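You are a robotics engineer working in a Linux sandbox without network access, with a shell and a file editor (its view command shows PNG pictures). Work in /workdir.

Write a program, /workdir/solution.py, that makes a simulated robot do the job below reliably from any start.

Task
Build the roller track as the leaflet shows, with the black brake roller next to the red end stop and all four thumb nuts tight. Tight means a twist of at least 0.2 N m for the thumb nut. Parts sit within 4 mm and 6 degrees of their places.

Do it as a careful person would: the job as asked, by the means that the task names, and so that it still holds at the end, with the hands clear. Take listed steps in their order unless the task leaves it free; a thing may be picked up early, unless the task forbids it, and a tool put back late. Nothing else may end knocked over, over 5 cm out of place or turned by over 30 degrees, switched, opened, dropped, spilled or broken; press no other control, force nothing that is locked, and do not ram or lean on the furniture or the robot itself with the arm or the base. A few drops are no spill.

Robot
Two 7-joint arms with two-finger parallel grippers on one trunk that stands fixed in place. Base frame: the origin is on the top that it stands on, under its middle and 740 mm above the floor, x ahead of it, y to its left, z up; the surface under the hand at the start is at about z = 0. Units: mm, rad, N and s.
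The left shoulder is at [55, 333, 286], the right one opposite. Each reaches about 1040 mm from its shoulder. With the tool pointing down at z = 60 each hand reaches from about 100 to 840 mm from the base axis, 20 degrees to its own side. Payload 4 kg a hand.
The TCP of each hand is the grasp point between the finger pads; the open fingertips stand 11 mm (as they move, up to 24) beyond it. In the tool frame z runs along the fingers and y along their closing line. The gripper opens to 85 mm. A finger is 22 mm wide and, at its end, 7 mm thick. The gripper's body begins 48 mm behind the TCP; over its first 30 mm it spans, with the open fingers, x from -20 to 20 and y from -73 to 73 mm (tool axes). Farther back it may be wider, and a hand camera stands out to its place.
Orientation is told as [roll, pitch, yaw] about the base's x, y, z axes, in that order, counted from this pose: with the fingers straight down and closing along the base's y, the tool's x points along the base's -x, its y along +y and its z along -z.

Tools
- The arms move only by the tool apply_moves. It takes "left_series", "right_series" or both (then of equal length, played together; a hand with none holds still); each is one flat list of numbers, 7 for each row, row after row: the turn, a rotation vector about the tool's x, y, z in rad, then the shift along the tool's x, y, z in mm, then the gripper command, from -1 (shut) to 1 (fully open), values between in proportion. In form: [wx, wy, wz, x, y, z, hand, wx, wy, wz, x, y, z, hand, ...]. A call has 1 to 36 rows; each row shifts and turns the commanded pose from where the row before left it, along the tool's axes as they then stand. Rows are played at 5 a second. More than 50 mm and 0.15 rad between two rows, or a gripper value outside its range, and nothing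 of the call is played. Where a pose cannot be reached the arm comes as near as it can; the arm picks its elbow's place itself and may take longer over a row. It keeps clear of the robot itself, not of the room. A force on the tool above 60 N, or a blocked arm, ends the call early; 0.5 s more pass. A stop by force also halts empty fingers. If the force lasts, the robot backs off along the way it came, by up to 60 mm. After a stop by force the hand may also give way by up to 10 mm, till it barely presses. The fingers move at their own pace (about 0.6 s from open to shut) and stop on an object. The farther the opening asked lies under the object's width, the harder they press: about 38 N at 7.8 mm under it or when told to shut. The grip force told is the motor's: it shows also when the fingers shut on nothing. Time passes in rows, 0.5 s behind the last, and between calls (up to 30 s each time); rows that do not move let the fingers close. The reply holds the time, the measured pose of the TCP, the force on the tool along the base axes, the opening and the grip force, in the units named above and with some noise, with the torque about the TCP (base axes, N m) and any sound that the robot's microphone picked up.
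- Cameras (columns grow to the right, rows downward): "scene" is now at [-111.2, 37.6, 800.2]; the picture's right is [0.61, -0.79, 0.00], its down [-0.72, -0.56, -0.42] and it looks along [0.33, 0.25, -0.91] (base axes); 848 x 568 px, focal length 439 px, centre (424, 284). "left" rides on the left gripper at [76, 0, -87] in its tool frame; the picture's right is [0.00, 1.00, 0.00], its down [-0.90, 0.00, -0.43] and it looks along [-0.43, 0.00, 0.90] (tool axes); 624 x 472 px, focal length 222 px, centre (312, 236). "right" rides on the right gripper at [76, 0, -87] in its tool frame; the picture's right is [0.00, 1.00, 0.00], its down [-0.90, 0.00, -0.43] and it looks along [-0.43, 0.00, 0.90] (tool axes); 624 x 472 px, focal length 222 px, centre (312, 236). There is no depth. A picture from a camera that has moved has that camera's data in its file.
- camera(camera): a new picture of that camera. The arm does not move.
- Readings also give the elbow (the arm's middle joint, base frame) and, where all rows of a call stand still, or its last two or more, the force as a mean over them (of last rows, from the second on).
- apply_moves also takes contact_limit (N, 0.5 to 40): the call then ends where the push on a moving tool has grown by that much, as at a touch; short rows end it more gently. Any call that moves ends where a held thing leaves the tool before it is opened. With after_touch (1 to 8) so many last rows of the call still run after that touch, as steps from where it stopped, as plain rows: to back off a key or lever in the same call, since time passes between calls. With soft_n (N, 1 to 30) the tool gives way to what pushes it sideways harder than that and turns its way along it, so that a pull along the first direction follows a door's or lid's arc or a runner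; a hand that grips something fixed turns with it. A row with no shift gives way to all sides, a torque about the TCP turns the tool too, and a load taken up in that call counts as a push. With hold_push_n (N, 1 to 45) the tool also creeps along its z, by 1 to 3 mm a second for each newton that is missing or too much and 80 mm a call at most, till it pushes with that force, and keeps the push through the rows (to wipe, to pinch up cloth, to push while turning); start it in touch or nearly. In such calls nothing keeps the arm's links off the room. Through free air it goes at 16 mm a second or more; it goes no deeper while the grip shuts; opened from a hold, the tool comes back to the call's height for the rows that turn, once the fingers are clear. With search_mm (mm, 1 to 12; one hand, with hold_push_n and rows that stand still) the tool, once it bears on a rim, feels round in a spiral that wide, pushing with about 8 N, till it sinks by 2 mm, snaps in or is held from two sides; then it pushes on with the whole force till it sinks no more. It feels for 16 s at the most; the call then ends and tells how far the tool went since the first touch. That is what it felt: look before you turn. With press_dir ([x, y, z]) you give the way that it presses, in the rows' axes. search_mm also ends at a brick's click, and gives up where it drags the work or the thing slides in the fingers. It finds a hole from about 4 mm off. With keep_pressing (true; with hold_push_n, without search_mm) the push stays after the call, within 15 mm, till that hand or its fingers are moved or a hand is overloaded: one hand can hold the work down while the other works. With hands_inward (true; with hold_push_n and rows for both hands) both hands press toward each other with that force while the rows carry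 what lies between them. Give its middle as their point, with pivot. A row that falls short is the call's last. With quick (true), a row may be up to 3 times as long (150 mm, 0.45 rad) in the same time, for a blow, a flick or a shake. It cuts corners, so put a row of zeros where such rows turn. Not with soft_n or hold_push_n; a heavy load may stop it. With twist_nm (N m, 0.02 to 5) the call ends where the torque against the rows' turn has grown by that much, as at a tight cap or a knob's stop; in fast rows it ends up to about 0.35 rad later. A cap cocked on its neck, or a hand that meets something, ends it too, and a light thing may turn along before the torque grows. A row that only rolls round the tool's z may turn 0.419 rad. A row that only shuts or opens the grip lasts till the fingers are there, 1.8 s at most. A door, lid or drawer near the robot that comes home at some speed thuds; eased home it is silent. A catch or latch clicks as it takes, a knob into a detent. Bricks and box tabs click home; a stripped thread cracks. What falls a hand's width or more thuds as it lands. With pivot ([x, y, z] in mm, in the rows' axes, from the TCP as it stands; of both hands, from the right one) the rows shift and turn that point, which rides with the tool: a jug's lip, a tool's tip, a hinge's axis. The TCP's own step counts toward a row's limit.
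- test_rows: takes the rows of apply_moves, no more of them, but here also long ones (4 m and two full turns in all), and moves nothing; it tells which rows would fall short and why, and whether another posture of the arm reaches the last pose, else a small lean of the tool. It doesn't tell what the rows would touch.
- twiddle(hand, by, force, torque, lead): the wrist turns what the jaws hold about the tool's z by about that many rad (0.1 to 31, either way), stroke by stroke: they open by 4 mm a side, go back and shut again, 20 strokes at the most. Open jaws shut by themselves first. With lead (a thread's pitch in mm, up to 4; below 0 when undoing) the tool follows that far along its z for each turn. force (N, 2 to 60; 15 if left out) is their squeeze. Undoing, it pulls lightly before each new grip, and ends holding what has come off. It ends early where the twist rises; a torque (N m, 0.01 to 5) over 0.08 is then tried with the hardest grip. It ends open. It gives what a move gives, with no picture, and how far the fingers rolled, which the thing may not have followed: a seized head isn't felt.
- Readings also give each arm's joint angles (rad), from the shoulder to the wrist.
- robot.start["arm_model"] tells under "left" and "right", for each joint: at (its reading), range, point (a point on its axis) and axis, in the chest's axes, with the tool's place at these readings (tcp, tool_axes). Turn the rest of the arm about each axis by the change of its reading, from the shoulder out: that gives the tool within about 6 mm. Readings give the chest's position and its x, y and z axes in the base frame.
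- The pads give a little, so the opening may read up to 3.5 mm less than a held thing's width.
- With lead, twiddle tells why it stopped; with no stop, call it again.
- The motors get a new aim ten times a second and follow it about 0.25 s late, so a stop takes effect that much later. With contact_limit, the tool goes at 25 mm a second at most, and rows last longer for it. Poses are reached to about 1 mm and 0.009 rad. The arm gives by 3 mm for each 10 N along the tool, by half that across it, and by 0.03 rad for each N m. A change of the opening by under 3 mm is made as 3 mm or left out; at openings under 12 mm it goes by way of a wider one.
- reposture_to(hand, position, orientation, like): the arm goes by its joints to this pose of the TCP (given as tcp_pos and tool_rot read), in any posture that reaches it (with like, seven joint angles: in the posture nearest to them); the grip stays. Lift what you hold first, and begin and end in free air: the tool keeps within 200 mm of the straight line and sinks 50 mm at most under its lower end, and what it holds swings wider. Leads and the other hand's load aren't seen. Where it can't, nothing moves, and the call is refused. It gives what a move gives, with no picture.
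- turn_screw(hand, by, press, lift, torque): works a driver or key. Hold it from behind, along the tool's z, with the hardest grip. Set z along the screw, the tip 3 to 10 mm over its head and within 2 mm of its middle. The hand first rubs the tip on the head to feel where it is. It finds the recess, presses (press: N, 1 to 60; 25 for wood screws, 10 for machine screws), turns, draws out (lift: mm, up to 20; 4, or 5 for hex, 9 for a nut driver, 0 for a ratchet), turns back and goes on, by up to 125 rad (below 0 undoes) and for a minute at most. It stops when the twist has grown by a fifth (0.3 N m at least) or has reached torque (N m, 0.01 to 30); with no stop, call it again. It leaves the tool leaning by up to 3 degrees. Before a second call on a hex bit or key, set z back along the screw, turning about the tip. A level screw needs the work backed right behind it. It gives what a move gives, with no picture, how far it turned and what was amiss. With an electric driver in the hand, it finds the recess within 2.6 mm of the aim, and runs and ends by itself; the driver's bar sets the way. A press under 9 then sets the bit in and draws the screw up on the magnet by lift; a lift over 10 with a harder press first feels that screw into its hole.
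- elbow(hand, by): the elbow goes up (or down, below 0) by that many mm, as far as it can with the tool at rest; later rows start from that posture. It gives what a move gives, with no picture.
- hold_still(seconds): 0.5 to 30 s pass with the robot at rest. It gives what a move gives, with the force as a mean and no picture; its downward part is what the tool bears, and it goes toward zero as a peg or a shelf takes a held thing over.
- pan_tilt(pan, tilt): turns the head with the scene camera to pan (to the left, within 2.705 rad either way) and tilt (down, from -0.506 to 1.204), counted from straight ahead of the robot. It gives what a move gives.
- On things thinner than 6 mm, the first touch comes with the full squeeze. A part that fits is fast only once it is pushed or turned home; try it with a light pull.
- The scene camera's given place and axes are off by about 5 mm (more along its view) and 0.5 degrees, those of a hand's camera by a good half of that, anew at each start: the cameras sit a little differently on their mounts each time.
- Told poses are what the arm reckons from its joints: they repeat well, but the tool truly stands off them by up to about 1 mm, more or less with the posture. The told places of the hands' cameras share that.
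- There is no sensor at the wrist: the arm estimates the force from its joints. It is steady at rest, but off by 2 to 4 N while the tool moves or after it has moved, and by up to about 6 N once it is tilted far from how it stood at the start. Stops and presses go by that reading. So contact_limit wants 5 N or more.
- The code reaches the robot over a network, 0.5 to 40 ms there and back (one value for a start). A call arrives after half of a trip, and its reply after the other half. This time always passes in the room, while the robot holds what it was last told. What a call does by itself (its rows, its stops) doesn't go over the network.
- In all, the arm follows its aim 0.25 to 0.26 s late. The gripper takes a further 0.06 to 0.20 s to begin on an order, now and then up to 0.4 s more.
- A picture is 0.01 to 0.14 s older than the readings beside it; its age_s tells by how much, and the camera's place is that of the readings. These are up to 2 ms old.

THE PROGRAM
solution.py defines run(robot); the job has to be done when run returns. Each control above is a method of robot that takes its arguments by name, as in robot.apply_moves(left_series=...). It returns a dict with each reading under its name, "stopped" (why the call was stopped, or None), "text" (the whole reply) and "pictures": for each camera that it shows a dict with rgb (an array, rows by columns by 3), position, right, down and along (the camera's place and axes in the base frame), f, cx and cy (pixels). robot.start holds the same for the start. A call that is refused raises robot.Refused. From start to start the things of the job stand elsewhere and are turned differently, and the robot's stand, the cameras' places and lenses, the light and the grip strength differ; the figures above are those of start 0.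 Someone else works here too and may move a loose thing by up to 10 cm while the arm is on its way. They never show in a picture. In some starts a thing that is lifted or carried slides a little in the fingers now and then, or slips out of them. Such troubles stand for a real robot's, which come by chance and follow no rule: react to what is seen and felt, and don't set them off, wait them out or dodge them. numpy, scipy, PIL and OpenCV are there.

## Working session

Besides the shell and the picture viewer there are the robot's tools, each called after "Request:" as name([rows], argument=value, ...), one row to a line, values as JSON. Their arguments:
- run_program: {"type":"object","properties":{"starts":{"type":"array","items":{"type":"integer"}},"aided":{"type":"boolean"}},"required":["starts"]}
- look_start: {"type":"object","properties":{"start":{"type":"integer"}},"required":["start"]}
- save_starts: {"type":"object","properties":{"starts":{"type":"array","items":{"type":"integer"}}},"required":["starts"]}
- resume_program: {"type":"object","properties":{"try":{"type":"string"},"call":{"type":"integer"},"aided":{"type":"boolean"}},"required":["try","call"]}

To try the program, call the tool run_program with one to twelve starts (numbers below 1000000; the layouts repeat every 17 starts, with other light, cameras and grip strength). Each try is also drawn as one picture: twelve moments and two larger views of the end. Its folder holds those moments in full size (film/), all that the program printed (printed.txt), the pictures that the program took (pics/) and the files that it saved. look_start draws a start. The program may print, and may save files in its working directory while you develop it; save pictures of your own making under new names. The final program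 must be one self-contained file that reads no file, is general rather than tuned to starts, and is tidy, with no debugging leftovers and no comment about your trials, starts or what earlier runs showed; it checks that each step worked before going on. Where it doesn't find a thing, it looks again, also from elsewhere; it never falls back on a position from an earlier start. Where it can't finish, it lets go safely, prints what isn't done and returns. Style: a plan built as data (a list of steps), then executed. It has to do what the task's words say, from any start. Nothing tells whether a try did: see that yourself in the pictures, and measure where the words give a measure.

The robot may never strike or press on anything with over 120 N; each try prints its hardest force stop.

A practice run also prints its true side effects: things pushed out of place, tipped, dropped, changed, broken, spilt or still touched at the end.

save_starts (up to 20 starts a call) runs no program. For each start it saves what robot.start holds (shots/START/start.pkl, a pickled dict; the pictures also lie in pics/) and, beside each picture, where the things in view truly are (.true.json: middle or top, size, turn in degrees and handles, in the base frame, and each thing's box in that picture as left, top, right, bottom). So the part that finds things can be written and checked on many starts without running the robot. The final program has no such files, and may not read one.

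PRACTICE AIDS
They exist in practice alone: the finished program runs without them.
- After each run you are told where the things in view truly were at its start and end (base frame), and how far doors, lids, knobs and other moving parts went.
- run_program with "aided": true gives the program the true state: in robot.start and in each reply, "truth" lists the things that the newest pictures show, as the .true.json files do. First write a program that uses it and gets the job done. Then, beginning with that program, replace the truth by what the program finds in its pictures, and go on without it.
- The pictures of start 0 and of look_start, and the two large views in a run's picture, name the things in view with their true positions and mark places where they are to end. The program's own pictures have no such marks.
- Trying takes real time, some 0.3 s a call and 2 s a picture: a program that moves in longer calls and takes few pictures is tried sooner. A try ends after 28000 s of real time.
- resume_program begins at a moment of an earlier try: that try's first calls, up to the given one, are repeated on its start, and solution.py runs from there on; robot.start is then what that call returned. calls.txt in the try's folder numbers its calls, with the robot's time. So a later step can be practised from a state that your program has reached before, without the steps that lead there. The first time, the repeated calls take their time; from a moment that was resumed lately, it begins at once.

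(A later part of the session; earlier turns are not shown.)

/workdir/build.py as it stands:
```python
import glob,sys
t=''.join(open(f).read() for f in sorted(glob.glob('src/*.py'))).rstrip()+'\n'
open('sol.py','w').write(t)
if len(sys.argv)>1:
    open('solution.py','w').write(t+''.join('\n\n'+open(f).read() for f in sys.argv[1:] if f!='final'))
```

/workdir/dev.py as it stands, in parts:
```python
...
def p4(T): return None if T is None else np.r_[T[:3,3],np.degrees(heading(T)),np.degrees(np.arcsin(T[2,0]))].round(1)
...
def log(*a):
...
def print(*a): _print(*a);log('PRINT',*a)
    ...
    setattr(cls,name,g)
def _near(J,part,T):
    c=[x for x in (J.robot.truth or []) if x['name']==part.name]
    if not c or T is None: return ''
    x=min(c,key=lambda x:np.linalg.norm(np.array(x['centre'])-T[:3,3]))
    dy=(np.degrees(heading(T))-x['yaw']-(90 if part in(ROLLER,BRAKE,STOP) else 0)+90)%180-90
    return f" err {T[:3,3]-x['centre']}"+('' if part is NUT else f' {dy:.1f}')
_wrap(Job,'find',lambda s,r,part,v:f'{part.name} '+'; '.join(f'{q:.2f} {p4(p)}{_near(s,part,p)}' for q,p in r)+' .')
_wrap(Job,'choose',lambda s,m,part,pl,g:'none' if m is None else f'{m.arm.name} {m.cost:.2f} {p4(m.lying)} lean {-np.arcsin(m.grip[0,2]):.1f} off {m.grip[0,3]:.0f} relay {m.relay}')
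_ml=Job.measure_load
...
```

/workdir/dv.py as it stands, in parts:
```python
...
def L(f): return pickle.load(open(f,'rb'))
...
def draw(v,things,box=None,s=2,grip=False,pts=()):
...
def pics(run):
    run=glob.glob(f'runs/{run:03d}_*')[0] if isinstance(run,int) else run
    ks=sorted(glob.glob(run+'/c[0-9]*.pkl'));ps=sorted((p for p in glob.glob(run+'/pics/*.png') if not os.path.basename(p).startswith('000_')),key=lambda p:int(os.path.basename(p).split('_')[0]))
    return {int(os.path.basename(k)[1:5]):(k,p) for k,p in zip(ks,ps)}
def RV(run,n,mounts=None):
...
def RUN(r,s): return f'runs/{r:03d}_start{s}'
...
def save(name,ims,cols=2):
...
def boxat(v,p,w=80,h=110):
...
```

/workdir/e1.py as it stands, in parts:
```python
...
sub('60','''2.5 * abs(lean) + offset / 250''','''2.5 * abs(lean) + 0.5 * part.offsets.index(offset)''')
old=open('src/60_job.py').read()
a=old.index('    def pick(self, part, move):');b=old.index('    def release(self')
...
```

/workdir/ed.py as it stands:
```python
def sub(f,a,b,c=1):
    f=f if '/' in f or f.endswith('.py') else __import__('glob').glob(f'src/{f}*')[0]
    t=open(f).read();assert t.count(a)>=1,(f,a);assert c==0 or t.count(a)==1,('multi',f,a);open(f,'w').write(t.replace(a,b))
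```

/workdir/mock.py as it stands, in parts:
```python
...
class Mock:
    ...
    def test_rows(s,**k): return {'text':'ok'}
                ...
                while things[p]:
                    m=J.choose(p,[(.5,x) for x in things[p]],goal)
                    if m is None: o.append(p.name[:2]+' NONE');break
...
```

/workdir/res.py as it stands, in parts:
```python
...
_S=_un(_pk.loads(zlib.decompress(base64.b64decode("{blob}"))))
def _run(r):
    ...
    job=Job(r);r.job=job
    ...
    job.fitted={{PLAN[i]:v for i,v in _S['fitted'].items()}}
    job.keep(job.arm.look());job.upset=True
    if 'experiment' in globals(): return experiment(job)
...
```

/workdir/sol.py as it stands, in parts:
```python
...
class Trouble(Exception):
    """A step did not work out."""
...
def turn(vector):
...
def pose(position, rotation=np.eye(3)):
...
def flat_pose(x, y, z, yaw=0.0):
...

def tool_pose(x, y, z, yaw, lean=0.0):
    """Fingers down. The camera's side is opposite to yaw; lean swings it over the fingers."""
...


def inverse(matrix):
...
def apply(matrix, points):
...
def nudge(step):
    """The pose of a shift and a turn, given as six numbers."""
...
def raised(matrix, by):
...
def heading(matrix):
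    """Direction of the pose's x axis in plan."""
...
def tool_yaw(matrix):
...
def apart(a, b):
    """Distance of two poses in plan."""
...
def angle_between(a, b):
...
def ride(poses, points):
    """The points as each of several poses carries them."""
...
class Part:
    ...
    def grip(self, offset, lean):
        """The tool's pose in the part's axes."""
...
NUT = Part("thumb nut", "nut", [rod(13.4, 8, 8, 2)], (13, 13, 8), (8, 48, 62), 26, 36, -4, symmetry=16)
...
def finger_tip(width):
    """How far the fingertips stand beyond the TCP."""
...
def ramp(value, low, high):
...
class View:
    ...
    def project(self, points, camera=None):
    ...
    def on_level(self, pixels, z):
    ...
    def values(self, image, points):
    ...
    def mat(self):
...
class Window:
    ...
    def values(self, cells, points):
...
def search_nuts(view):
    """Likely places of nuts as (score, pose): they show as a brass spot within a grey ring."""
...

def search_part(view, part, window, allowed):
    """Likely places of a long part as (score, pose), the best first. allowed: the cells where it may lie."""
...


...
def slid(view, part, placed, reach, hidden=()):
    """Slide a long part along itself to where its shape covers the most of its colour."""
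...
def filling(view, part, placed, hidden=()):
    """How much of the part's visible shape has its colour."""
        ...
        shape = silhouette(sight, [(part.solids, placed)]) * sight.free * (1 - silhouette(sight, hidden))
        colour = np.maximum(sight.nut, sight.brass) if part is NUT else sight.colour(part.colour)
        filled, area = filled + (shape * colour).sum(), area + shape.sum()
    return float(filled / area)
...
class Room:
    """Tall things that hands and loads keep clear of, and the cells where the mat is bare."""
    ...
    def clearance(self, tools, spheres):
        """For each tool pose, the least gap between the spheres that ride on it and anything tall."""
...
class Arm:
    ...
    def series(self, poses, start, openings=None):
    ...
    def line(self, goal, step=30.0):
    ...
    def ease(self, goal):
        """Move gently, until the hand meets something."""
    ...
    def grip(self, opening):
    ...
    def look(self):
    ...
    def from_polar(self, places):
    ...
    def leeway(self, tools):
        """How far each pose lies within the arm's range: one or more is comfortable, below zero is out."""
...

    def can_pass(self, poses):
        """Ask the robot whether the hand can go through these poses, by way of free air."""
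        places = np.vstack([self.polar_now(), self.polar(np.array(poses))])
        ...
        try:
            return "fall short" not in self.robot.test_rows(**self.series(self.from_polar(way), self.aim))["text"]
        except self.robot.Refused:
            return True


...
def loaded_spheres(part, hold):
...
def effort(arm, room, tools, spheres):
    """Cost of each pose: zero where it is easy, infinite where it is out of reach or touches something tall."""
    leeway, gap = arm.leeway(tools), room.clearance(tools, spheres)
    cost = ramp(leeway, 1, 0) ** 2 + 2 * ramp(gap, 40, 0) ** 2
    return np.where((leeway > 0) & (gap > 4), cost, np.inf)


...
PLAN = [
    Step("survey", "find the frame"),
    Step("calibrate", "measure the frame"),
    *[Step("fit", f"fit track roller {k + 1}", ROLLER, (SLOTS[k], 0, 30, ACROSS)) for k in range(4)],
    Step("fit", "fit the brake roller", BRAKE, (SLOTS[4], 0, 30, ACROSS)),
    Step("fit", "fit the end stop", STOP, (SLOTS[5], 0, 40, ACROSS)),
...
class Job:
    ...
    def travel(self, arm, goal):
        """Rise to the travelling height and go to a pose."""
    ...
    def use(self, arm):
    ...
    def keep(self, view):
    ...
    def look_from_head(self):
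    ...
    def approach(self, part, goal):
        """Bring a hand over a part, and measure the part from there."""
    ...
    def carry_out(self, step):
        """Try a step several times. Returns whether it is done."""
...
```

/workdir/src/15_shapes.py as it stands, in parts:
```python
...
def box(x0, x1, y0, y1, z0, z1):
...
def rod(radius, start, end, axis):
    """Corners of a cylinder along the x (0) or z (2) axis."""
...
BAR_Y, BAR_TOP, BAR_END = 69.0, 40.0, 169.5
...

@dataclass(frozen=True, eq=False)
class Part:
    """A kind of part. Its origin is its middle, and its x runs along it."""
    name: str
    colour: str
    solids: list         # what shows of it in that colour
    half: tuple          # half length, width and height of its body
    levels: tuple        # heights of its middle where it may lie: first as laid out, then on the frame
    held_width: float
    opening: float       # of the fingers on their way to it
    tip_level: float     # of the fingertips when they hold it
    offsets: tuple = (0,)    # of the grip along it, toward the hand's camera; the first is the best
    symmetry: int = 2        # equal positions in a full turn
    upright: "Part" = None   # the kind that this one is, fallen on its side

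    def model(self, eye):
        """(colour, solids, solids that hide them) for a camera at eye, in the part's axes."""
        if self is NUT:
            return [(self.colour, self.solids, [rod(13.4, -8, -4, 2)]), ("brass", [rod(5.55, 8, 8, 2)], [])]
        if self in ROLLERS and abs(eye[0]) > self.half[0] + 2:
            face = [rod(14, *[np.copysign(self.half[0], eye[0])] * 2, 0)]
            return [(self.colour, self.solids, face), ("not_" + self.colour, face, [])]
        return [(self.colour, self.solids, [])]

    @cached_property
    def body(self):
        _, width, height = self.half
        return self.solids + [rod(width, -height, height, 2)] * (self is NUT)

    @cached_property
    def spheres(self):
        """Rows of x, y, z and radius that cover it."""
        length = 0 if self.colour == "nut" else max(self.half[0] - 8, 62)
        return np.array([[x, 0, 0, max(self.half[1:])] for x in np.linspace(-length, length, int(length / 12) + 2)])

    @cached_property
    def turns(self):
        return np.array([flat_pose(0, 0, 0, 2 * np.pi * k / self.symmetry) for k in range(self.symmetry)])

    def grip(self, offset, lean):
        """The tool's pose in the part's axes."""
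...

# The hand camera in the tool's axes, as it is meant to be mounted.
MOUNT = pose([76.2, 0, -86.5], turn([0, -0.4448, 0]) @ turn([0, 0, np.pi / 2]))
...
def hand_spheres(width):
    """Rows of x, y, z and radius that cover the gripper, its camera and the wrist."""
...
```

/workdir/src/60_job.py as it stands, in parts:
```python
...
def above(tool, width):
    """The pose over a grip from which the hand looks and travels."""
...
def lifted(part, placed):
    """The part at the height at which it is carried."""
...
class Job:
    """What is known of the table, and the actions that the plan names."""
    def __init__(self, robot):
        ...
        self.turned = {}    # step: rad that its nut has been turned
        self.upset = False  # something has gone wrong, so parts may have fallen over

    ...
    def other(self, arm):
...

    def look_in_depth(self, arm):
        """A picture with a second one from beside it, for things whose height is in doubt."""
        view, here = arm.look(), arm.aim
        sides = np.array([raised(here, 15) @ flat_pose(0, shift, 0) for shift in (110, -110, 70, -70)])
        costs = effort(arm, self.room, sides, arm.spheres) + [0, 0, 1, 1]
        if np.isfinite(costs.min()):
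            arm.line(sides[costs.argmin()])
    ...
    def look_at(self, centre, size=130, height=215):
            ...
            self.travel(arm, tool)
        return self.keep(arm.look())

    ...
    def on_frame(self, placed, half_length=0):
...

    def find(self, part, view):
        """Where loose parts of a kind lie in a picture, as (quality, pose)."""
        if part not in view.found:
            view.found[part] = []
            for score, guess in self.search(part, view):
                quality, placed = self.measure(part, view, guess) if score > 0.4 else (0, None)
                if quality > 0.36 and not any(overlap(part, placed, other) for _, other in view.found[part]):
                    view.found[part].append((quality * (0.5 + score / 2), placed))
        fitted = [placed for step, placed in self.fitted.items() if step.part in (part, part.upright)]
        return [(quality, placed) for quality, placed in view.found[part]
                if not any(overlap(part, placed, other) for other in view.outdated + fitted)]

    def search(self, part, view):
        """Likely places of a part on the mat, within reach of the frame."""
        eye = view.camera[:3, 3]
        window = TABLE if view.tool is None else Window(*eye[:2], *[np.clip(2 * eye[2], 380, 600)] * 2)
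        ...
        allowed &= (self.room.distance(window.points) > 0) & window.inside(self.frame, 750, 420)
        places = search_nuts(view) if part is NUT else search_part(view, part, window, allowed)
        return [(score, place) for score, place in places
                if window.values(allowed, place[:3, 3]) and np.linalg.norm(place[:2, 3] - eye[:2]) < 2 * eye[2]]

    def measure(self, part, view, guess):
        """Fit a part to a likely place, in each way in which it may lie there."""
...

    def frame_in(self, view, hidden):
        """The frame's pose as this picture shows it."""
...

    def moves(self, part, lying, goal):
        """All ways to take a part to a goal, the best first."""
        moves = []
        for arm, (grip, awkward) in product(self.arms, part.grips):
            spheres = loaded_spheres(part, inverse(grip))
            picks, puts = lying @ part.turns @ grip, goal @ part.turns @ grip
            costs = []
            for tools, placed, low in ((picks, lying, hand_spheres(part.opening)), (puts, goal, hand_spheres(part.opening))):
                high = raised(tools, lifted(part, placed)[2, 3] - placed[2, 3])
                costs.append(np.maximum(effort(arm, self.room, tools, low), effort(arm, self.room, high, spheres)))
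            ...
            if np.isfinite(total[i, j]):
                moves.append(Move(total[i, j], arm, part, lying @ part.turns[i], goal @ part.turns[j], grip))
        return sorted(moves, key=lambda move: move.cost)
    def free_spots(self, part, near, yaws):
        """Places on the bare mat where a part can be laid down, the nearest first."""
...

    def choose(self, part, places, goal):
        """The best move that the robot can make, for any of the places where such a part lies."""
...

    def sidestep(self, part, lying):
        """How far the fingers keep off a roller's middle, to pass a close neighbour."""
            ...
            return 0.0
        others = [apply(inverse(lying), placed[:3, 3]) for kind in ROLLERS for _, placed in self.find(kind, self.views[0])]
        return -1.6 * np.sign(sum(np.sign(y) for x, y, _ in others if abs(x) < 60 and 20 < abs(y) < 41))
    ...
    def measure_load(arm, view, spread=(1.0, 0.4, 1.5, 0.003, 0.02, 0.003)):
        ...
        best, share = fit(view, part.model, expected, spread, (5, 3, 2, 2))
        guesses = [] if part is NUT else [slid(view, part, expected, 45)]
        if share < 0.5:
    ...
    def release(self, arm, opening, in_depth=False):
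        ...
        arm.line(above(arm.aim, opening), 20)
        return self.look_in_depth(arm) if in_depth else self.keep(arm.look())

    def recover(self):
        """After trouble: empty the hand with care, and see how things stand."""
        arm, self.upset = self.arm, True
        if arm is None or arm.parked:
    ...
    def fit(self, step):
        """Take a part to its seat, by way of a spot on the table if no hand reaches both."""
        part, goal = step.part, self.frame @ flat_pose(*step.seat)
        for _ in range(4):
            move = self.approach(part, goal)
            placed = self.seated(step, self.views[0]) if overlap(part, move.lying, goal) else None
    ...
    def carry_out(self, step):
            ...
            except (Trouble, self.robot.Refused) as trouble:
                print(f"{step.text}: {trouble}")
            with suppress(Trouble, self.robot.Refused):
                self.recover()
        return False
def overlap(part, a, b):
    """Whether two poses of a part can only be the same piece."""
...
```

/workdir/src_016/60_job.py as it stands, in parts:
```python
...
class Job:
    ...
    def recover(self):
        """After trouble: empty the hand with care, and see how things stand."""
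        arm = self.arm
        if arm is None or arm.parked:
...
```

```bash
cd /workdir && cat > x5.py <<'EOF'
def experiment(job):
    step=PLAN[10];goal=job.frame@flat_pose(*step.seat)
    move=job.approach(NUT,goal);arm=move.arm
    x,y=move.lying[:2,3];yaw=tool_yaw(arm.aim)
    def tp(z,lean,d=0): return tool_pose(x,y,z,yaw,lean)@flat_pose(0,0,d-finger_tip(26))
    def truth():
        v=job.keep(arm.look());t=min([t for t in job.robot.truth if t['name']=='thumb nut'],key=lambda t:np.hypot(t['centre'][0]-x,t['centre'][1]-y));log('TRUTH',t);return t
    for k,(z0,z1) in enumerate(((9,15),(13,12))):
        arm.opening=40
        arm.line(tp(60,-.55,5));arm.line(tp(25,-.55,5));arm.ease(tp(z0+1,-.55,5));arm.grip(0)
        arm.line(tp(60,-.55,5));arm.line(tp(60,.75,5));arm.line(tp(30,.75,5));arm.ease(tp(z1,.75,5));arm.grip(40)
        arm.line(tp(80,.75));arm.line(tp(86,0));t=truth();x,y=t['centre'][:2]
        arm.line(tp(86,0)@flat_pose(0,80,0));truth();arm.line(tp(180,0)@flat_pose(-120,40,0));truth();arm.line(tp(86,0)@flat_pose(0,0,0,.8));truth()
        job.look_from_head();arm.line(tp(86,0));truth()
    job.views.clear();v=job.keep(arm.look())
    v.found[NUT]=[(0.9,flat_pose(x,y,8))]
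    job.carry_out(PLAN[10]);job.carry_out(PLAN[11])
EOF
python3 res.py 15 11 10 x5.py
```

```text
resume at call 159
```

Request:
resume_program(try="015_start11", call=159, aided=true)

```text
start 11: the program ran to its end; ended at 204 s after 7 calls; force stops 0; side effects: none; picture: runs/017_start11/film.png
truly, at the start (base frame, mm): track roller middle [382.0, 505.0, 22.0], turned 80.0 degrees; track roller middle [375.0, 463.0, 22.0], turned 80.0 degrees; track roller middle [360.0, 378.0, 22.0], turned 80.0 degrees; track roller middle [353.0, 336.0, 22.0], turned 80.0 degrees; brake roller middle [368.0, 426.0, 22.0], turned 80.0 degrees; end stop middle [393.0, -277.0, 26.0], turned -87.0 degrees; guide rail middle [345.0, -145.0, 16.0], turned -5.0 degrees; guide rail middle [379.0, -211.0, 16.0], turned 2.0 degrees; thumb nut middle [63.0, -101.0, 8.0], turned -158.0 degrees; thumb nut middle [71.0, -208.0, 8.0], turned -167.0 degrees; thumb nut middle [157.0, -234.0, 8.0], turned 103.0 degrees; thumb nut middle [185.0, -290.0, 8.0], turned -103.0 degrees; roller rest middle [368.0, 423.0, 6.0], turned -100.0 degrees; yellow route label middle [266.0, 756.0, 75.0], turned -90.0 degrees; leaflet middle [592.0, 201.0, 133.0], turned -88.0 degrees; purple route label middle [266.0, 817.0, 75.0], turned -90.0 degrees
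truly, at the end (base frame, mm): track roller middle [306.0, 95.0, 30.0], turned 90.0 degrees; track roller middle [306.0, 45.0, 30.0], turned 90.0 degrees; track roller middle [304.0, 145.0, 30.0], turned 90.0 degrees; track roller middle [305.0, 195.0, 30.0], turned 90.0 degrees; brake roller middle [304.0, -5.0, 30.0], turned 90.0 degrees; end stop middle [304.0, -45.0, 40.0], turned -90.0 degrees; guide rail middle [236.0, 69.0, 56.0], turned -90.0 degrees; guide rail middle [372.0, 70.0, 56.0], turned 90.0 degrees; thumb nut middle [63.0, -101.0, 8.0], turned -158.0 degrees; thumb nut middle [71.0, -208.0, 8.0], turned -167.0 degrees; thumb nut middle [157.0, -234.0, 8.0], turned 103.0 degrees; thumb nut middle [185.0, -290.0, 8.0], turned -103.0 degrees; narrow label roll middle [405.0, -605.0, 37.0], turned 0.0 degrees; print head middle [305.0, -605.0, 19.0], turned -90.0 degrees; platen roller middle [229.0, -603.0, 17.0], turned 0.0 degrees; parts board middle [330.0, -605.0, 6.0], turned -90.0 degrees
r)
         ~~~~^^^
  File "solution.py", line 1697, in _run
    if 'experiment' in globals(): return experiment(job)
                                         ~~~~~~~~~~^^^^^
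  File "solution.py", line 1711, in experiment
    arm.line(tp(60,-.55,5));arm.line(tp(25,-.55,5));arm.ease(tp(z0+1,-.55,5));arm.grip(0)
                            ~~~~~~~~^^^^^^^^^^^^^^^
  File "solution.py", line 761, in line
    self.follow(between(self.aim, goal, step))
    ~~~~~~~~~~~^^^^^^^^^^^^^^^^^^^^^^^^^^^^^^^
  File "solution.py", line 758, in follow
    raise Trouble(stopped)
<run_path>.Trouble: out of reach
```

```bash
cd /workdir && python3 - <<'EOF'
from ed import sub
sub('x5.py',"""    move=job.approach(NUT,goal);arm=move.arm
    x,y=move.lying[:2,3];yaw=tool_yaw(arm.aim)
""","""    arm=job.arms[1];job.use(arm);x,y=388,-413;yaw=-.24-np.pi/2
    job.travel(arm,tool_pose(x,y,110,yaw))
""")
EOF
python3 res.py 15 16 10 x5.py
```

```text
resume at call 163
```

Request:
resume_program(try="015_start16", call=163, aided=true)

```text
start 16: the program ran to its end; ended at 434 s after 119 calls; force stops 0; side effects: none; picture: runs/018_start16/film.png
truly, at the start (base frame, mm): track roller middle [440.0, 378.0, 22.0], turned 70.0 degrees; track roller middle [425.0, 338.0, 22.0], turned 70.0 degrees; track roller middle [396.0, 257.0, 22.0], turned 70.0 degrees; track roller middle [381.0, 217.0, 22.0], turned 70.0 degrees; brake roller middle [412.0, 303.0, 22.0], turned 70.0 degrees; end stop middle [542.0, -380.0, 26.0], turned -85.0 degrees; guide rail middle [302.0, -225.0, 16.0], turned -174.0 degrees; guide rail middle [387.0, -293.0, 16.0], turned -1.0 degrees; thumb nut middle [158.0, -363.0, 8.0], turned -101.0 degrees; thumb nut middle [207.0, -460.0, 8.0], turned 120.0 degrees; thumb nut middle [213.0, -396.0, 8.0], turned 89.0 degrees; thumb nut middle [388.0, -413.0, 8.0], turned 38.0 degrees; leaflet middle [611.0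, -45.0, 133.0], turned -89.0 degrees; roller rest middle [411.0, 300.0, 6.0], turned -110.0 degrees
truly, at the end (base frame, mm): track roller middle [305.0, -4.0, 30.0], turned 90.0 degrees; track roller middle [305.0, -54.0, 30.0], turned 90.0 degrees; track roller middle [306.0, 45.0, 30.0], turned 90.0 degrees; track roller middle [305.0, 95.0, 30.0], turned 90.0 degrees; brake roller middle [306.0, -104.0, 30.0], turned 90.0 degrees; end stop middle [305.0, -144.0, 40.0], turned -90.0 degrees; guide rail middle [238.0, -31.0, 56.0], turned 90.0 degrees; guide rail middle [374.0, -30.0, 60.0], turned -90.0 degrees; thumb nut middle [158.0, -363.0, 8.0], turned -101.0 degrees; thumb nut middle [207.0, -460.0, 8.0], turned 120.0 degrees; thumb nut middle [237.0, 122.0, 56.0], turned 7.0 degrees; purple route label middle [266.0, 717.0, 75.0], turned -90.0 degrees; yellow route label middle [266.0, 656.0, 75.0], turned -90.0 degrees; roller rest middle [411.0, 300.0, 6.0], turned -110.0 degrees; label dispenser middle [301.0, 778.0, 38.0], turned -90.0 degrees; leaflet middle [611.0, -45.0, 133.0], turned -89.0 degrees
```

```bash
cd /workdir && grep "TRUTH\|PRINT\|stroke" runs/018_start16/log.txt | cut -c1-170 | uniq; python3 - <<'EOF'
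from dv import *
run=RUN(18,16);ims=[]
for n in list(pics(run))[1:]:
    v=RV(run,n);T=[x for x in v.c['truth'] if x['name']=='thumb nut']
    if not T: continue
    t=min(T,key=lambda t:np.hypot(t['centre'][0]-388,t['centre'][1]+413))
    im=draw(v,[],box=boxat(v,np.array(t['centre']),40,40),s=3);im=np.ascontiguousarray(im);cv2.putText(im,str(n),(5,20),0,.7,(255,255,255),2);ims.append(im)
save('a',ims[:12],6)
EOF
```

```text
TRUTH {'name': 'thumb nut', 'centre': [383.0, -415.0, 13.0], 'size': [27.0, 27.0, 16.0], 'yaw': -18.0, 'tilt': 90, 'foot_top_z': [-5.0, 30.0]}
TRUTH {'name': 'thumb nut', 'centre': [383.0, -413.0, 8.0], 'size': [27.0, 27.0, 16.0], 'yaw': -80.0, 'tilt': 180, 'foot_top_z': [0.0, 16.0]}
   stroke 4.8 -
   stroke 2.1 -
   stroke 2.0 feel
   stroke 1.7 STOP
   stroke 0.5 STOP
   stroke 0.4 -
```

View /workdir/v/a.png

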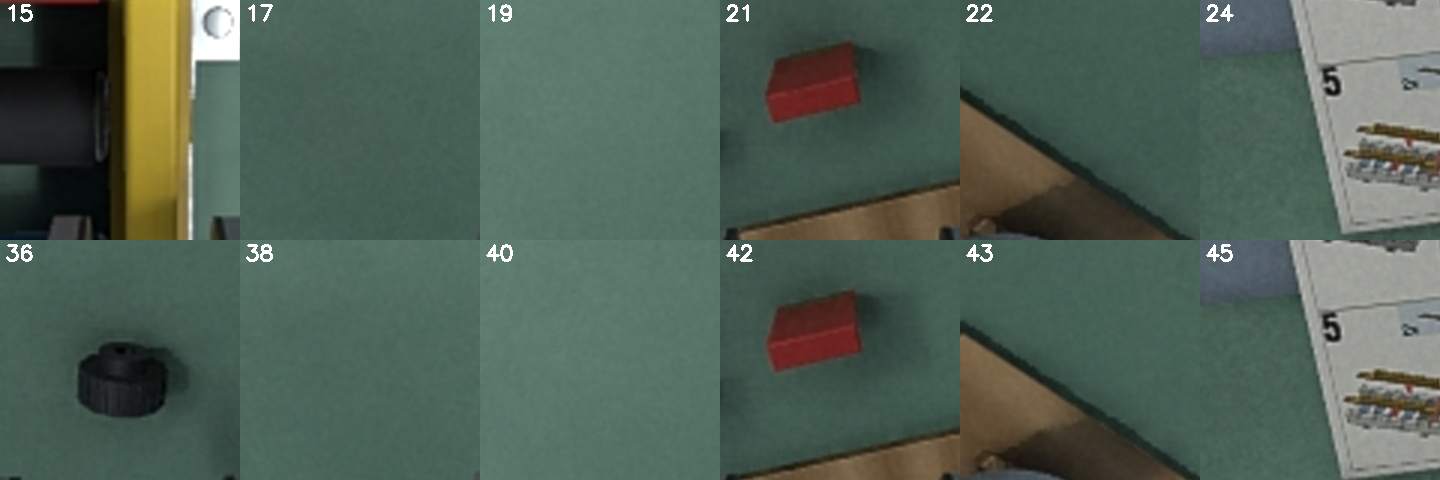

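```bash
cd /workdir && python3 - <<'EOF'
from ed import sub
sub('dv.py',"for k,p in zip(ks,ps)}","for k,p in zip(ks,ps[len(ps)-len(ks):])}")
EOF
python3 - <<'EOF'
from dv import *
run=RUN(18,16);ims=[]
for n in list(pics(run))[1:]:
    v=RV(run,n);T=[x for x in v.c['truth'] if x['name']=='thumb nut']
    if not T: continue
    t=min(T,key=lambda t:np.hypot(t['centre'][0]-388,t['centre'][1]+413))
    im=draw(v,[],box=boxat(v,np.array(t['centre']),30,30),s=4);im=np.clip(np.ascontiguousarray(im)*1.5,0,255).astype(np.uint8);cv2.putText(im,str(n),(5,20),0,.7,(255,255,255),2);ims.append(im)
save('a',ims[:12],6)
EOF
grep -A30 "== 10" runs/018_start16/log.txt | grep "find\|choose" | cut -c1-150
```

```text
   find thumb nut 0.90 [ 383. -413.    8.    0.    0.] err [0. 0. 0.] .
   find thumb nut 0.90 [ 383. -413.    8.    0.    0.] err [0. 0. 0.] .
   choose right -2.26 [ 383.  -413.     8.  -112.5    0. ] lean -0.0 off 0 relay False
   find thumb nut 0.73 [ 211.  -395.8    8.    -0.1    0. ] err [-2.   0.2  0. ]; 0.71 [ 155.5 -362.8    8.    -0.1    0. ] err [-2.5  0.2  0. ] .
   find thumb nut 0.73 [ 211.  -395.8    8.    -0.1    0. ] err [-2.   0.2  0. ]; 0.71 [ 155.5 -362.8    8.    -0.1    0. ] err [-2.5  0.2  0. ] .
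   choose right -0.36 [ 211.  -395.8    8.   157.4   -0. ] lean -0.4 off -7 relay False
   find thumb nut 0.78 [ 211.6 -395.2    8.    -0.1    0. ] err [-1.4  0.8  0. ]; 0.80 [ 205.3 -459.6    8.    -0.     0. ] err [-1.7  0.4  0. ]; 0.72
   find thumb nut 0.78 [ 211.6 -395.2    8.    -0.1    0. ] err [-1.4  0.8  0. ]; 0.80 [ 205.3 -459.6    8.    -0.     0. ] err [-1.7  0.4  0. ]; 0.72
   choose right -0.70 [ 211.6 -395.2    8.   157.4   -0. ] lean -0.4 off -7 relay False
```

View /workdir/v/a.png

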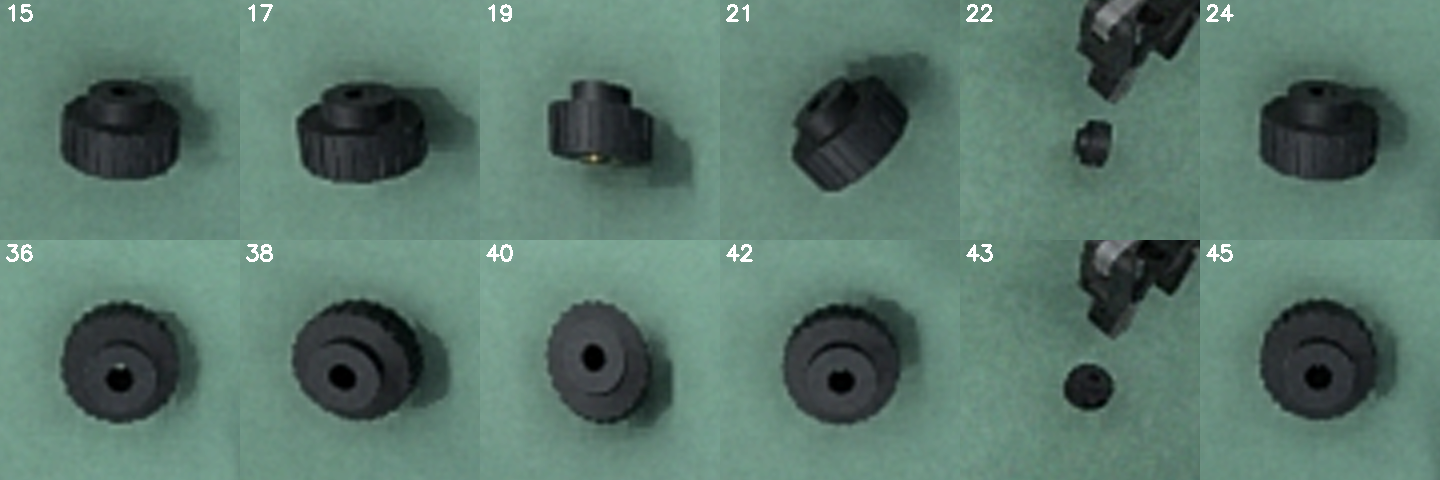

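```bash
cd /workdir && cat > _e.py <<'EOF'
from ed import sub
t=open('src/15_shapes.py').read()
a=t.index("@dataclass(frozen=True, eq=False)\nclass Part");b=t.index("# The hand camera in the tool's axes")
t=t[:a]+'''@dataclass(frozen=True, eq=False)
class Part:
    """A kind of part in one way of lying. Its origin is its middle, its x runs along it and its z is up."""
    name: str
    colour: str
    solids: list         # what shows of it in that colour
    half: tuple          # half length, width and height of its body
    levels: tuple        # heights of its middle where it may lie: first on the table, then on the frame
    held_width: float
    opening: float       # of the fingers on their way to it
    tip_level: float     # of the fingertips when they hold it
    offsets: tuple = (0,)    # of the grip along it, toward the hand's camera; the first is the best
    leans: tuple = (0.0, -0.2, 0.2, -0.4, 0.4)
    symmetry: int = 2        # equal positions in a full turn
    upright: "Part" = None   # if it has fallen over: the kind that it is
    tipped: float = 0.0      # rad by which a nut has fallen over, about its y

    def model(self, eye):
        """(colour, solids, solids that hide them) for a camera at eye, in the part's axes."""
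        if self is NUT:
            return [(self.colour, self.solids, [rod(13.4, -8, -4, 2)]), ("brass", [rod(5.55, 8, 8, 2)], [])]
        if self.tipped and apply(pitched(-self.tipped), eye)[2] > 0.4 * np.linalg.norm(eye):
            return [(self.colour, self.solids, []), ("brass", [apply(pitched(self.tipped), rod(5.55, 5, 5, 2))], [])]
        if self in ROLLERS and abs(eye[0]) > self.half[0] + 2:
            face = [rod(14, *[np.copysign(self.half[0], eye[0])] * 2, 0)]
            return [(self.colour, self.solids, face), ("not_" + self.colour, face, [])]
        return [(self.colour, self.solids, [])]

    @cached_property
    def body(self):
        _, width, height = self.half
        return self.solids + [rod(width, -height, height, 2)] * (self is NUT)

    @cached_property
    def spheres(self):
        """Rows of x, y, z and radius that cover it."""
        length = 0 if NUT in (self, self.upright) else max(self.half[0] - 8, 62)
        return np.array([[x, 0, 0, max(self.half[1:])] for x in np.linspace(-length, length, int(length / 12) + 2)])

    @cached_property
    def turns(self):
        return np.array([flat_pose(0, 0, 0, 2 * np.pi * k / self.symmetry) for k in range(self.symmetry)])

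    def grip(self, offset, lean):
        """The tool's pose in the part's axes."""
        return (tool_pose(-offset, 0, self.tip_level + 6 + 9 * abs(np.sin(lean)), 0, lean)
                @ flat_pose(0, 0, 6 - finger_tip(self.held_width)))

    @cached_property
    def grips(self):
        """All grips that differ, each with its cost."""
        return [(flat_pose(0, 0, 0, yaw) @ self.grip(offset, lean), 0.5 * rank + 2.5 * abs(lean))
                for rank, offset in enumerate(self.offsets) for lean in self.leans
                for yaw in ((0, np.pi) if self.symmetry == 1 else (0,))]


def on_its_side(part, offset):
    """A long part that has fallen over; the fingers take it by its top and its foot."""
    length, width, height = part.half
    return Part(part.name, part.colour, [apply(ON_SIDE, solid) for solid in part.solids], (length, height, width),
                (width, BAR_TOP + width), 2 * height - 0.5, 2 * height + 14, 2 - width, (offset,),
                symmetry=1, upright=part)


def tipped_nut(angle, level):
    """A nut that has fallen over; its origin is the middle of its knurled wheel, at that level."""
    solids = [apply(pitched(angle), solid) for solid in (rod(13.3, -5, 5, 2), rod(7.5, -11, -5, 2))]
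    return replace(NUT, solids=solids, half=(13, 13, level), levels=(level, 40 + level), opening=40,
                   tip_level=max(1.5 - level, -9), leans=(-0.3, -0.45, 0.7), upright=NUT, tipped=angle)


ON_SIDE = nudge([0, 0, 0, np.pi / 2, 0, 0])
ROLLER = Part("track roller", "blue", [rod(13.9, -53.6, 53.6, 0)], (53.6, 14, 14), (20, 32, 48), 28, 33.5, -8)
BRAKE = replace(ROLLER, name="brake roller", colour="black")
ROLLERS = (ROLLER, BRAKE)
STOP = Part("end stop", "red", [box(-55.3, 55.3, -8, 8, -26, 24.7), box(-72, 72, -4, 4, -14, -1.3)],
            (55, 8, 26), (26, 40, 56), 16, 28, 3)
RAIL = Part("guide rail", "yellow",
            [box(-165.3, 165.3, -10.5, 10.5, -16, -8.2), box(-107.6, 107.6, -5.5, 5.5, -9, 15.5)],
            (165, 10, 16), (16, 56, 72), 12, 24, -4, offsets=(55, 78, 30))
NUT = Part("thumb nut", "nut", [rod(13.4, 8, 8, 2)], (13, 13, 8), (8, 48, 62), 26, 36, -4, symmetry=16)
UPSIDE_DOWN = tipped_nut(np.pi, 5)
FALLEN = [on_its_side(STOP, 30), on_its_side(RAIL, 55), UPSIDE_DOWN,
          replace(tipped_nut(np.pi / 2, 13.3), symmetry=1), replace(tipped_nut(np.pi / 4, 13), symmetry=1)]

'''+t[b:]
open('src/15_shapes.py','w').write(t)
sub('10','''def tool_pose(''','''def pitched(angle):
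    return pose([0, 0, 0], turn([0, angle, 0]))


def tool_pose(''')
sub('30','''def search_part(''','''def search_fallen_nuts(view, level):
    """Likely places of nuts in any position as (score, pose): grey patches of the right size on the mat."""
    patches = (np.maximum(view.nut, view.brass) * view.free > 0.5).astype(np.uint8)
    _, _, stats, centres = cv2.connectedComponentsWithStats(cv2.morphologyEx(patches, cv2.MORPH_OPEN, np.ones((3, 3))))
    middles = view.on_level(centres[1:], level)
    scale = view.focal / apply(inverse(view.camera), middles)[:, 2]
    areas, spans = stats[1:, cv2.CC_STAT_AREA] / scale ** 2, stats[1:, 2:4].max(1) / scale
    return [(view.values(view.mat, middle + rod(25, 0, 0, 2)).mean(), pose(middle))
            for middle in middles[(areas > 250) & (areas < 1100) & (spans < 48)]]


def search_part(''')
sub('40','''        colour = np.maximum(sight.nut, sight.brass) if part is NUT else sight.colour(part.colour)
''','''        colour = sight.colour(part.colour)
        if NUT in (part, part.upright):
            colour = colour - 3 * sight.brass if part is UPSIDE_DOWN else np.maximum(colour, sight.brass)
''')
sub('50','''    leeway, gap = arm.leeway(tools), room.clearance(tools, spheres)
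''','''    leeway, gap = arm.leeway(tools), room.clearance(tools, spheres)
    body = spheres[spheres[:, 2] < -70]
    gap[(ride(tools, body[:, :3])[..., 2] - body[:, 3]).min(1) < 12] = 0    # it would come too near the table
''')
sub('50','''    def can_pass(self, poses):
        """Ask the robot whether the hand can go through these poses, by way of free air."""''','''    def can_pass(self, poses, later=False):
        """Ask the robot whether the hand can go through these poses; later, the other arm will be elsewhere."""''')
sub('50','''            return "fall short" not in self.robot.test_rows(**self.series(self.from_polar(way), self.aim))["text"]
        except self.robot.Refused:
            return True
''','''            text = self.robot.test_rows(**self.series(self.from_polar(way), self.aim))["text"]
        except self.robot.Refused:
            return True
        return "fall short" not in text or later and "the other arm" in text
''')
t=open('src/60_job.py').read()
a=t.index("    def find(self");b=t.index("    def search(self")
t=t[:a]+'''    def find(self, part, view):
        """The loose parts of a kind that a picture shows, the surest first."""
        kinds = [part] + [kind for kind in FALLEN if kind.upright is part and part in self.upset]
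        for kind in set(kinds) - set(view.found):
            view.found[kind] = [self.measure(kind, view, guess, score)
                                for score, guess in self.search(kind, view) if score > 0.4]
        taken = view.outdated + [placed for step, placed in self.fitted.items() if step.part is part]
        found = []
        for piece in sorted(sum((view.found[kind] for kind in kinds), []), key=lambda piece: -piece.quality):
            if piece.quality > (0.45 if piece.part.upright else 0.3) and not any(map(piece.is_at, taken)):
                found.append(piece)
                taken.append(piece.pose)
        return found

'''+t[b:]
a=t.index("    def measure(self");b=t.index("    def frame_in(")
t=t[:a]+'''    def measure(self, part, view, guess, score):
        """Fit a part to a likely place, in each way in which it may lie there."""
        ways = [(part.levels[0], 0.0)]
        if view.tool is not None and self.on_frame(guess, part.half[0]):
            ways += [(level, 0.0) for level in part.levels[1:]]
            if len(view.sights) > 1 and part.half[0] > 20:
                ways += product((part.half[2] + 22, part.levels[1] + 10), np.array([-1, 1]) * 18 / part.half[0])
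        yaws = [0.0] if part.symmetry > 1 else np.arange(0, 2 * np.pi, np.pi / 4 if part.tipped else np.pi)
        pieces = []
        for (level, tilt), yaw in product(ways, yaws):
            start = flat_pose(*view.on_level(view.project(guess[:3, 3]), level), heading(guess) + yaw) @ pitched(tilt)
            depth, rock = 5 if part in ROLLERS else 0.5, 0.001
            if level != part.levels[0]:
                depth, rock = (5, 0.08) if len(view.sights) > 1 else (2, 0.005)
            swing = 0.4 if part.tipped else 0.06
            placed, share = fit(view, part.model, start, [10, 6, depth, 0.001, rock, swing], (10, 6, 3, 2))
            if RAIL in (part, part.upright) and share > 0.3:
                placed, share = fit(view, part.model, slid(view, part, placed, 75), [4, 2, depth, 0.001, rock, 0.01])
            pieces.append(Piece(part, placed, share * ramp(filling(view, part, placed), 0.55, 0.8) * (0.6 + 0.4 * score)))
        return max(pieces, key=lambda piece: piece.quality)

'''+t[b:]
a=t.index("    def choose(self");b=t.index("    def sidestep(")
t=t[:a]+'''    def rightings(self, part, lying, _):
        """Ways to set a fallen nut down again, turned toward upright."""
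        moves = []
        for spot in islice(self.free_spots(part, lying[:3, 3], [0.0]), 0, 40, 8):
            for yaw in np.arange(0, 2 * np.pi, np.pi / 3):
                goal = flat_pose(*spot[:2, 3], 12, yaw) @ pitched(-min(part.tipped, 1.25))
                moves += [replace(move, relay=True) for move in self.moves(part, lying, goal, turns=part.turns[:1])]
        return moves

    def choose(self, pieces, goal):
        """The best move that the robot can make with any of the pieces. What lies on the frame comes first."""
        for usual in (self.moves, self.relays):
            moves = []
            for piece in pieces:
                part = piece.part
                ways = self.rightings if part.tipped else self.exchanges if part.upright else usual
                bonus = 3 * piece.quality + 5 * self.on_frame(piece.pose, part.half[0])
                moves += [replace(move, cost=move.cost - bonus) for move in ways(part, piece.pose, goal)]
            for move in sorted(moves, key=lambda move: move.cost)[:12]:
                self.use(move.arm)
                pick, put = (lifted(move.part, placed) @ move.grip for placed in (move.lying, move.goal))
                if move.arm.can_pass([pick, move.lying @ move.grip, pick, put, move.goal @ move.grip]) and (
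                        move.taking is None or self.other(move.arm).can_pass([move.goal @ move.taking], later=True)):
                    return move
        return None

    # ------------------------------------------------------------ handling parts

    def approach(self, part, goal):
        """Bring a hand over a part, and measure the part from there."""
        pictures, fresh = self.pictures(), None
        for _ in range(30):
            view = fresh or next(pictures, None)
            if view is None:
                break
            pieces = self.find(part, view)
            if view is fresh:
                pieces = [piece for piece in pieces if piece.is_at(move.lying)] or pieces
            move = self.choose(pieces, goal)
            if move is None:
                fresh = None
                continue
            arm, kind = move.arm, move.part
            over = above(move.lying @ move.grip, kind.opening)
            for older in self.views:
                older.outdated.append(move.lying)
            if view is fresh and apart(arm.aim, over) < 25 and angle_between(arm.aim, over) < 0.3:
                return move
            arm.opening = kind.opening
            self.travel(arm, over)
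            fresh = self.look(arm, kind.tipped or self.on_frame(move.lying, kind.half[0]))
        raise Trouble(f"no {part.name} found within reach")

'''+t[b:]
open('src/60_job.py','w').write(t)
sub('60','''    def look_in_depth(self, arm):
        """A picture with a second one from beside it, for things whose height is in doubt."""
        view, here = arm.look(), arm.aim
        sides = np.array([raised(here, 15) @ flat_pose(0, shift, 0) for shift in (110, -110, 70, -70)])
        costs = effort(arm, self.room, sides, arm.spheres) + [0, 0, 1, 1]
        if np.isfinite(costs.min()):''','''    def look(self, arm, in_depth=False):
        """A picture from a hand; in depth, with a second one from beside it."""
        view, here = arm.look(), arm.aim
        sides = np.array([raised(here, 15) @ flat_pose(0, shift, 0) for shift in (110, -110, 70, -70)])
        costs = effort(arm, self.room, sides, arm.spheres) + [0, 0, 1, 1]
        if in_depth and np.isfinite(costs.min()):''')
sub('60','return self.look_in_depth(arm) if in_depth else self.keep(arm.look())','return self.look(arm, in_depth)')
sub('60','self.keep(arm.look())','self.look(arm)',0)
sub('60','''@dataclass
class Move:''','''@dataclass
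class Piece:
    """A part as a picture shows it."""
    part: Part
    pose: np.ndarray
    quality: float

    def is_at(self, other):
        return overlap(self.part, self.pose, other)


@dataclass
class Move:''')
sub('60','''        places = search_nuts(view) if part is NUT else search_part(view, part, window, allowed)
''','''        if NUT in (part, part.upright):
            places = search_nuts(view) if part is NUT else search_fallen_nuts(view, part.levels[0])
        else:
            places = search_part(view, part, window, allowed)
''')
sub('60','''    def moves(self, part, lying, goal):
        """All ways to take a part to a goal, the best first."""''','''    def moves(self, part, lying, goal, turns=None):
        """All ways to take a part to a goal or to one of its turns, the best first."""
        turns = part.turns if turns is None else turns''')
sub('60','goal @ part.turns @ grip','goal @ turns @ grip')
sub('60','goal @ part.turns[j]','goal @ turns[j]')
sub('60','''            for tools, placed, low in ((picks, lying, hand_spheres(part.opening)), (puts, goal, hand_spheres(part.opening))):
''','''            for tools, placed in ((picks, lying), (puts, goal)):
''')
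sub('60','''            spheres = loaded_spheres(part, inverse(grip))
''','''            low, spheres = hand_spheres(part.opening), loaded_spheres(part, inverse(grip))
''')
sub('60','''apply(inverse(lying), placed[:3, 3]) for kind in ROLLERS for _, placed in self.find(kind, self.views[0])]''','''apply(inverse(lying), piece.pose[:3, 3]) for kind in ROLLERS for piece in self.find(kind, self.views[0])]''')
sub('60','guesses = [] if part is NUT else [slid','guesses = [] if NUT in (part, part.upright) else [slid')
sub('60','self.upset = False  # something has gone wrong, so parts may have fallen over','self.upset = set()  # kinds of parts that have given trouble, and may have fallen over')
sub('60','arm, self.upset = self.arm, True','arm = self.arm')
sub('60','''                print(f"{step.text}: {trouble}")
''','''                print(f"{step.text}: {trouble}")
                self.upset.add(step.part)
''')
sub('60','''        for _ in range(4):
            move = self.approach''','''        for _ in range(6):
            move = self.approach''')
sub('res.py',"job.upset=True","job.upset={PLAN[_S['k']].part}")
sub('dev.py',"""f'{q:.2f} {p4(p)}{_near(s,part,p)}' for q,p in r)""","""f'{x.quality:.2f}{_kind(x.part)} {p4(x.pose)}{_near(s,part,x.pose)}' for x in r)""")
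sub('dev.py',"lambda s,m,part,pl,g:'none' if m is None else f'{m.arm.name}","lambda s,m,pl,g:('none' if pl else '') if m is None else f'{_kind(m.part)} {m.arm.name}")
sub('dev.py',"def _near(","def _kind(p): return f' FALLEN{np.degrees(p.tipped):.0f}' if p.upright else ''\ndef _near(")
sub('mock.py',"J.choose(p,[(.5,x) for x in things[p]],goal)","J.choose([Piece(p,x,.5) for x in things[p]],goal)")
EOF
python3 _e.py && python3 build.py dev.py && cat >> dv.py <<'EOF'
def JOB(run,k):
    S=L(run+f'/s{k:02d}.pkl');J=Job.__new__(Job);J.frame=S['frame'];J.room=Room.__new__(Room);J.room.__dict__.update(S['room']);J.fitted={PLAN[i]:v for i,v in S['fitted'].items()};J.upset=set();return J
def show(ps): return '; '.join(f"{p.quality:.2f} {'F%d '%np.degrees(p.part.tipped) if p.part.upright else ''}{p.pose[:3,3].round()} {np.degrees(heading(p.pose)):.0f}" for p in ps)
EOF
python3 - <<'EOF'
from dv import *
run=RUN(18,16);J=JOB(run,10);J.upset={NUT}
for n in (15,17,19,21,22,24,36,38,40,42,43,45):
    v=RV(run,n);t=time.time();r=J.find(NUT,v)
    print(n,show([p for p in r if apart(p.pose,flat_pose(383,-414,0))<40 or p.part.upright]),'|',[round(max([p.quality for p in v.found[k] if apart(p.pose,flat_pose(383,-414,0))<40],default=0),2) for k in [NUT]+FALLEN[2:]],round(time.time()-t,1))
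EOF
```

```text
15  | [0, np.float64(0.08), np.float64(0.33), np.float64(0.38)] 1.2
17  | [0, np.float64(0.07), np.float64(0.25), np.float64(0.19)] 0.7
19  | [0, np.float64(0.0), np.float64(0.3), np.float64(0.0)] 1.1
21  | [0, np.float64(0.01), np.float64(0.27), np.float64(0.11)] 0.6
22  | [0, 0, 0, 0] 0.3
24  | [0, np.float64(0.08), np.float64(0.34), np.float64(0.4)] 0.9
36 0.72 F180 [ 382. -414.    5.] -2 | [0, np.float64(0.72), np.float64(0.55), np.float64(0.51)] 1.2
38 0.57 F90 [ 385. -411.   13.] 59 | [0, np.float64(0.53), np.float64(0.57), np.float64(0.49)] 0.7
40 0.68 F180 [ 382. -412.    5.] -18 | [0, np.float64(0.68), np.float64(0.46), np.float64(0.59)] 1.1
42 0.77 F180 [ 381. -413.    5.] 11 | [0, np.float64(0.77), np.float64(0.56), np.float64(0.54)] 0.7
43  | [0, np.float64(0.0), np.float64(0.0), np.float64(0.0)] 0.7
45 0.68 F180 [ 381. -413.    5.] 0 | [0, np.float64(0.68), np.float64(0.55), np.float64(0.47)] 1.0
```

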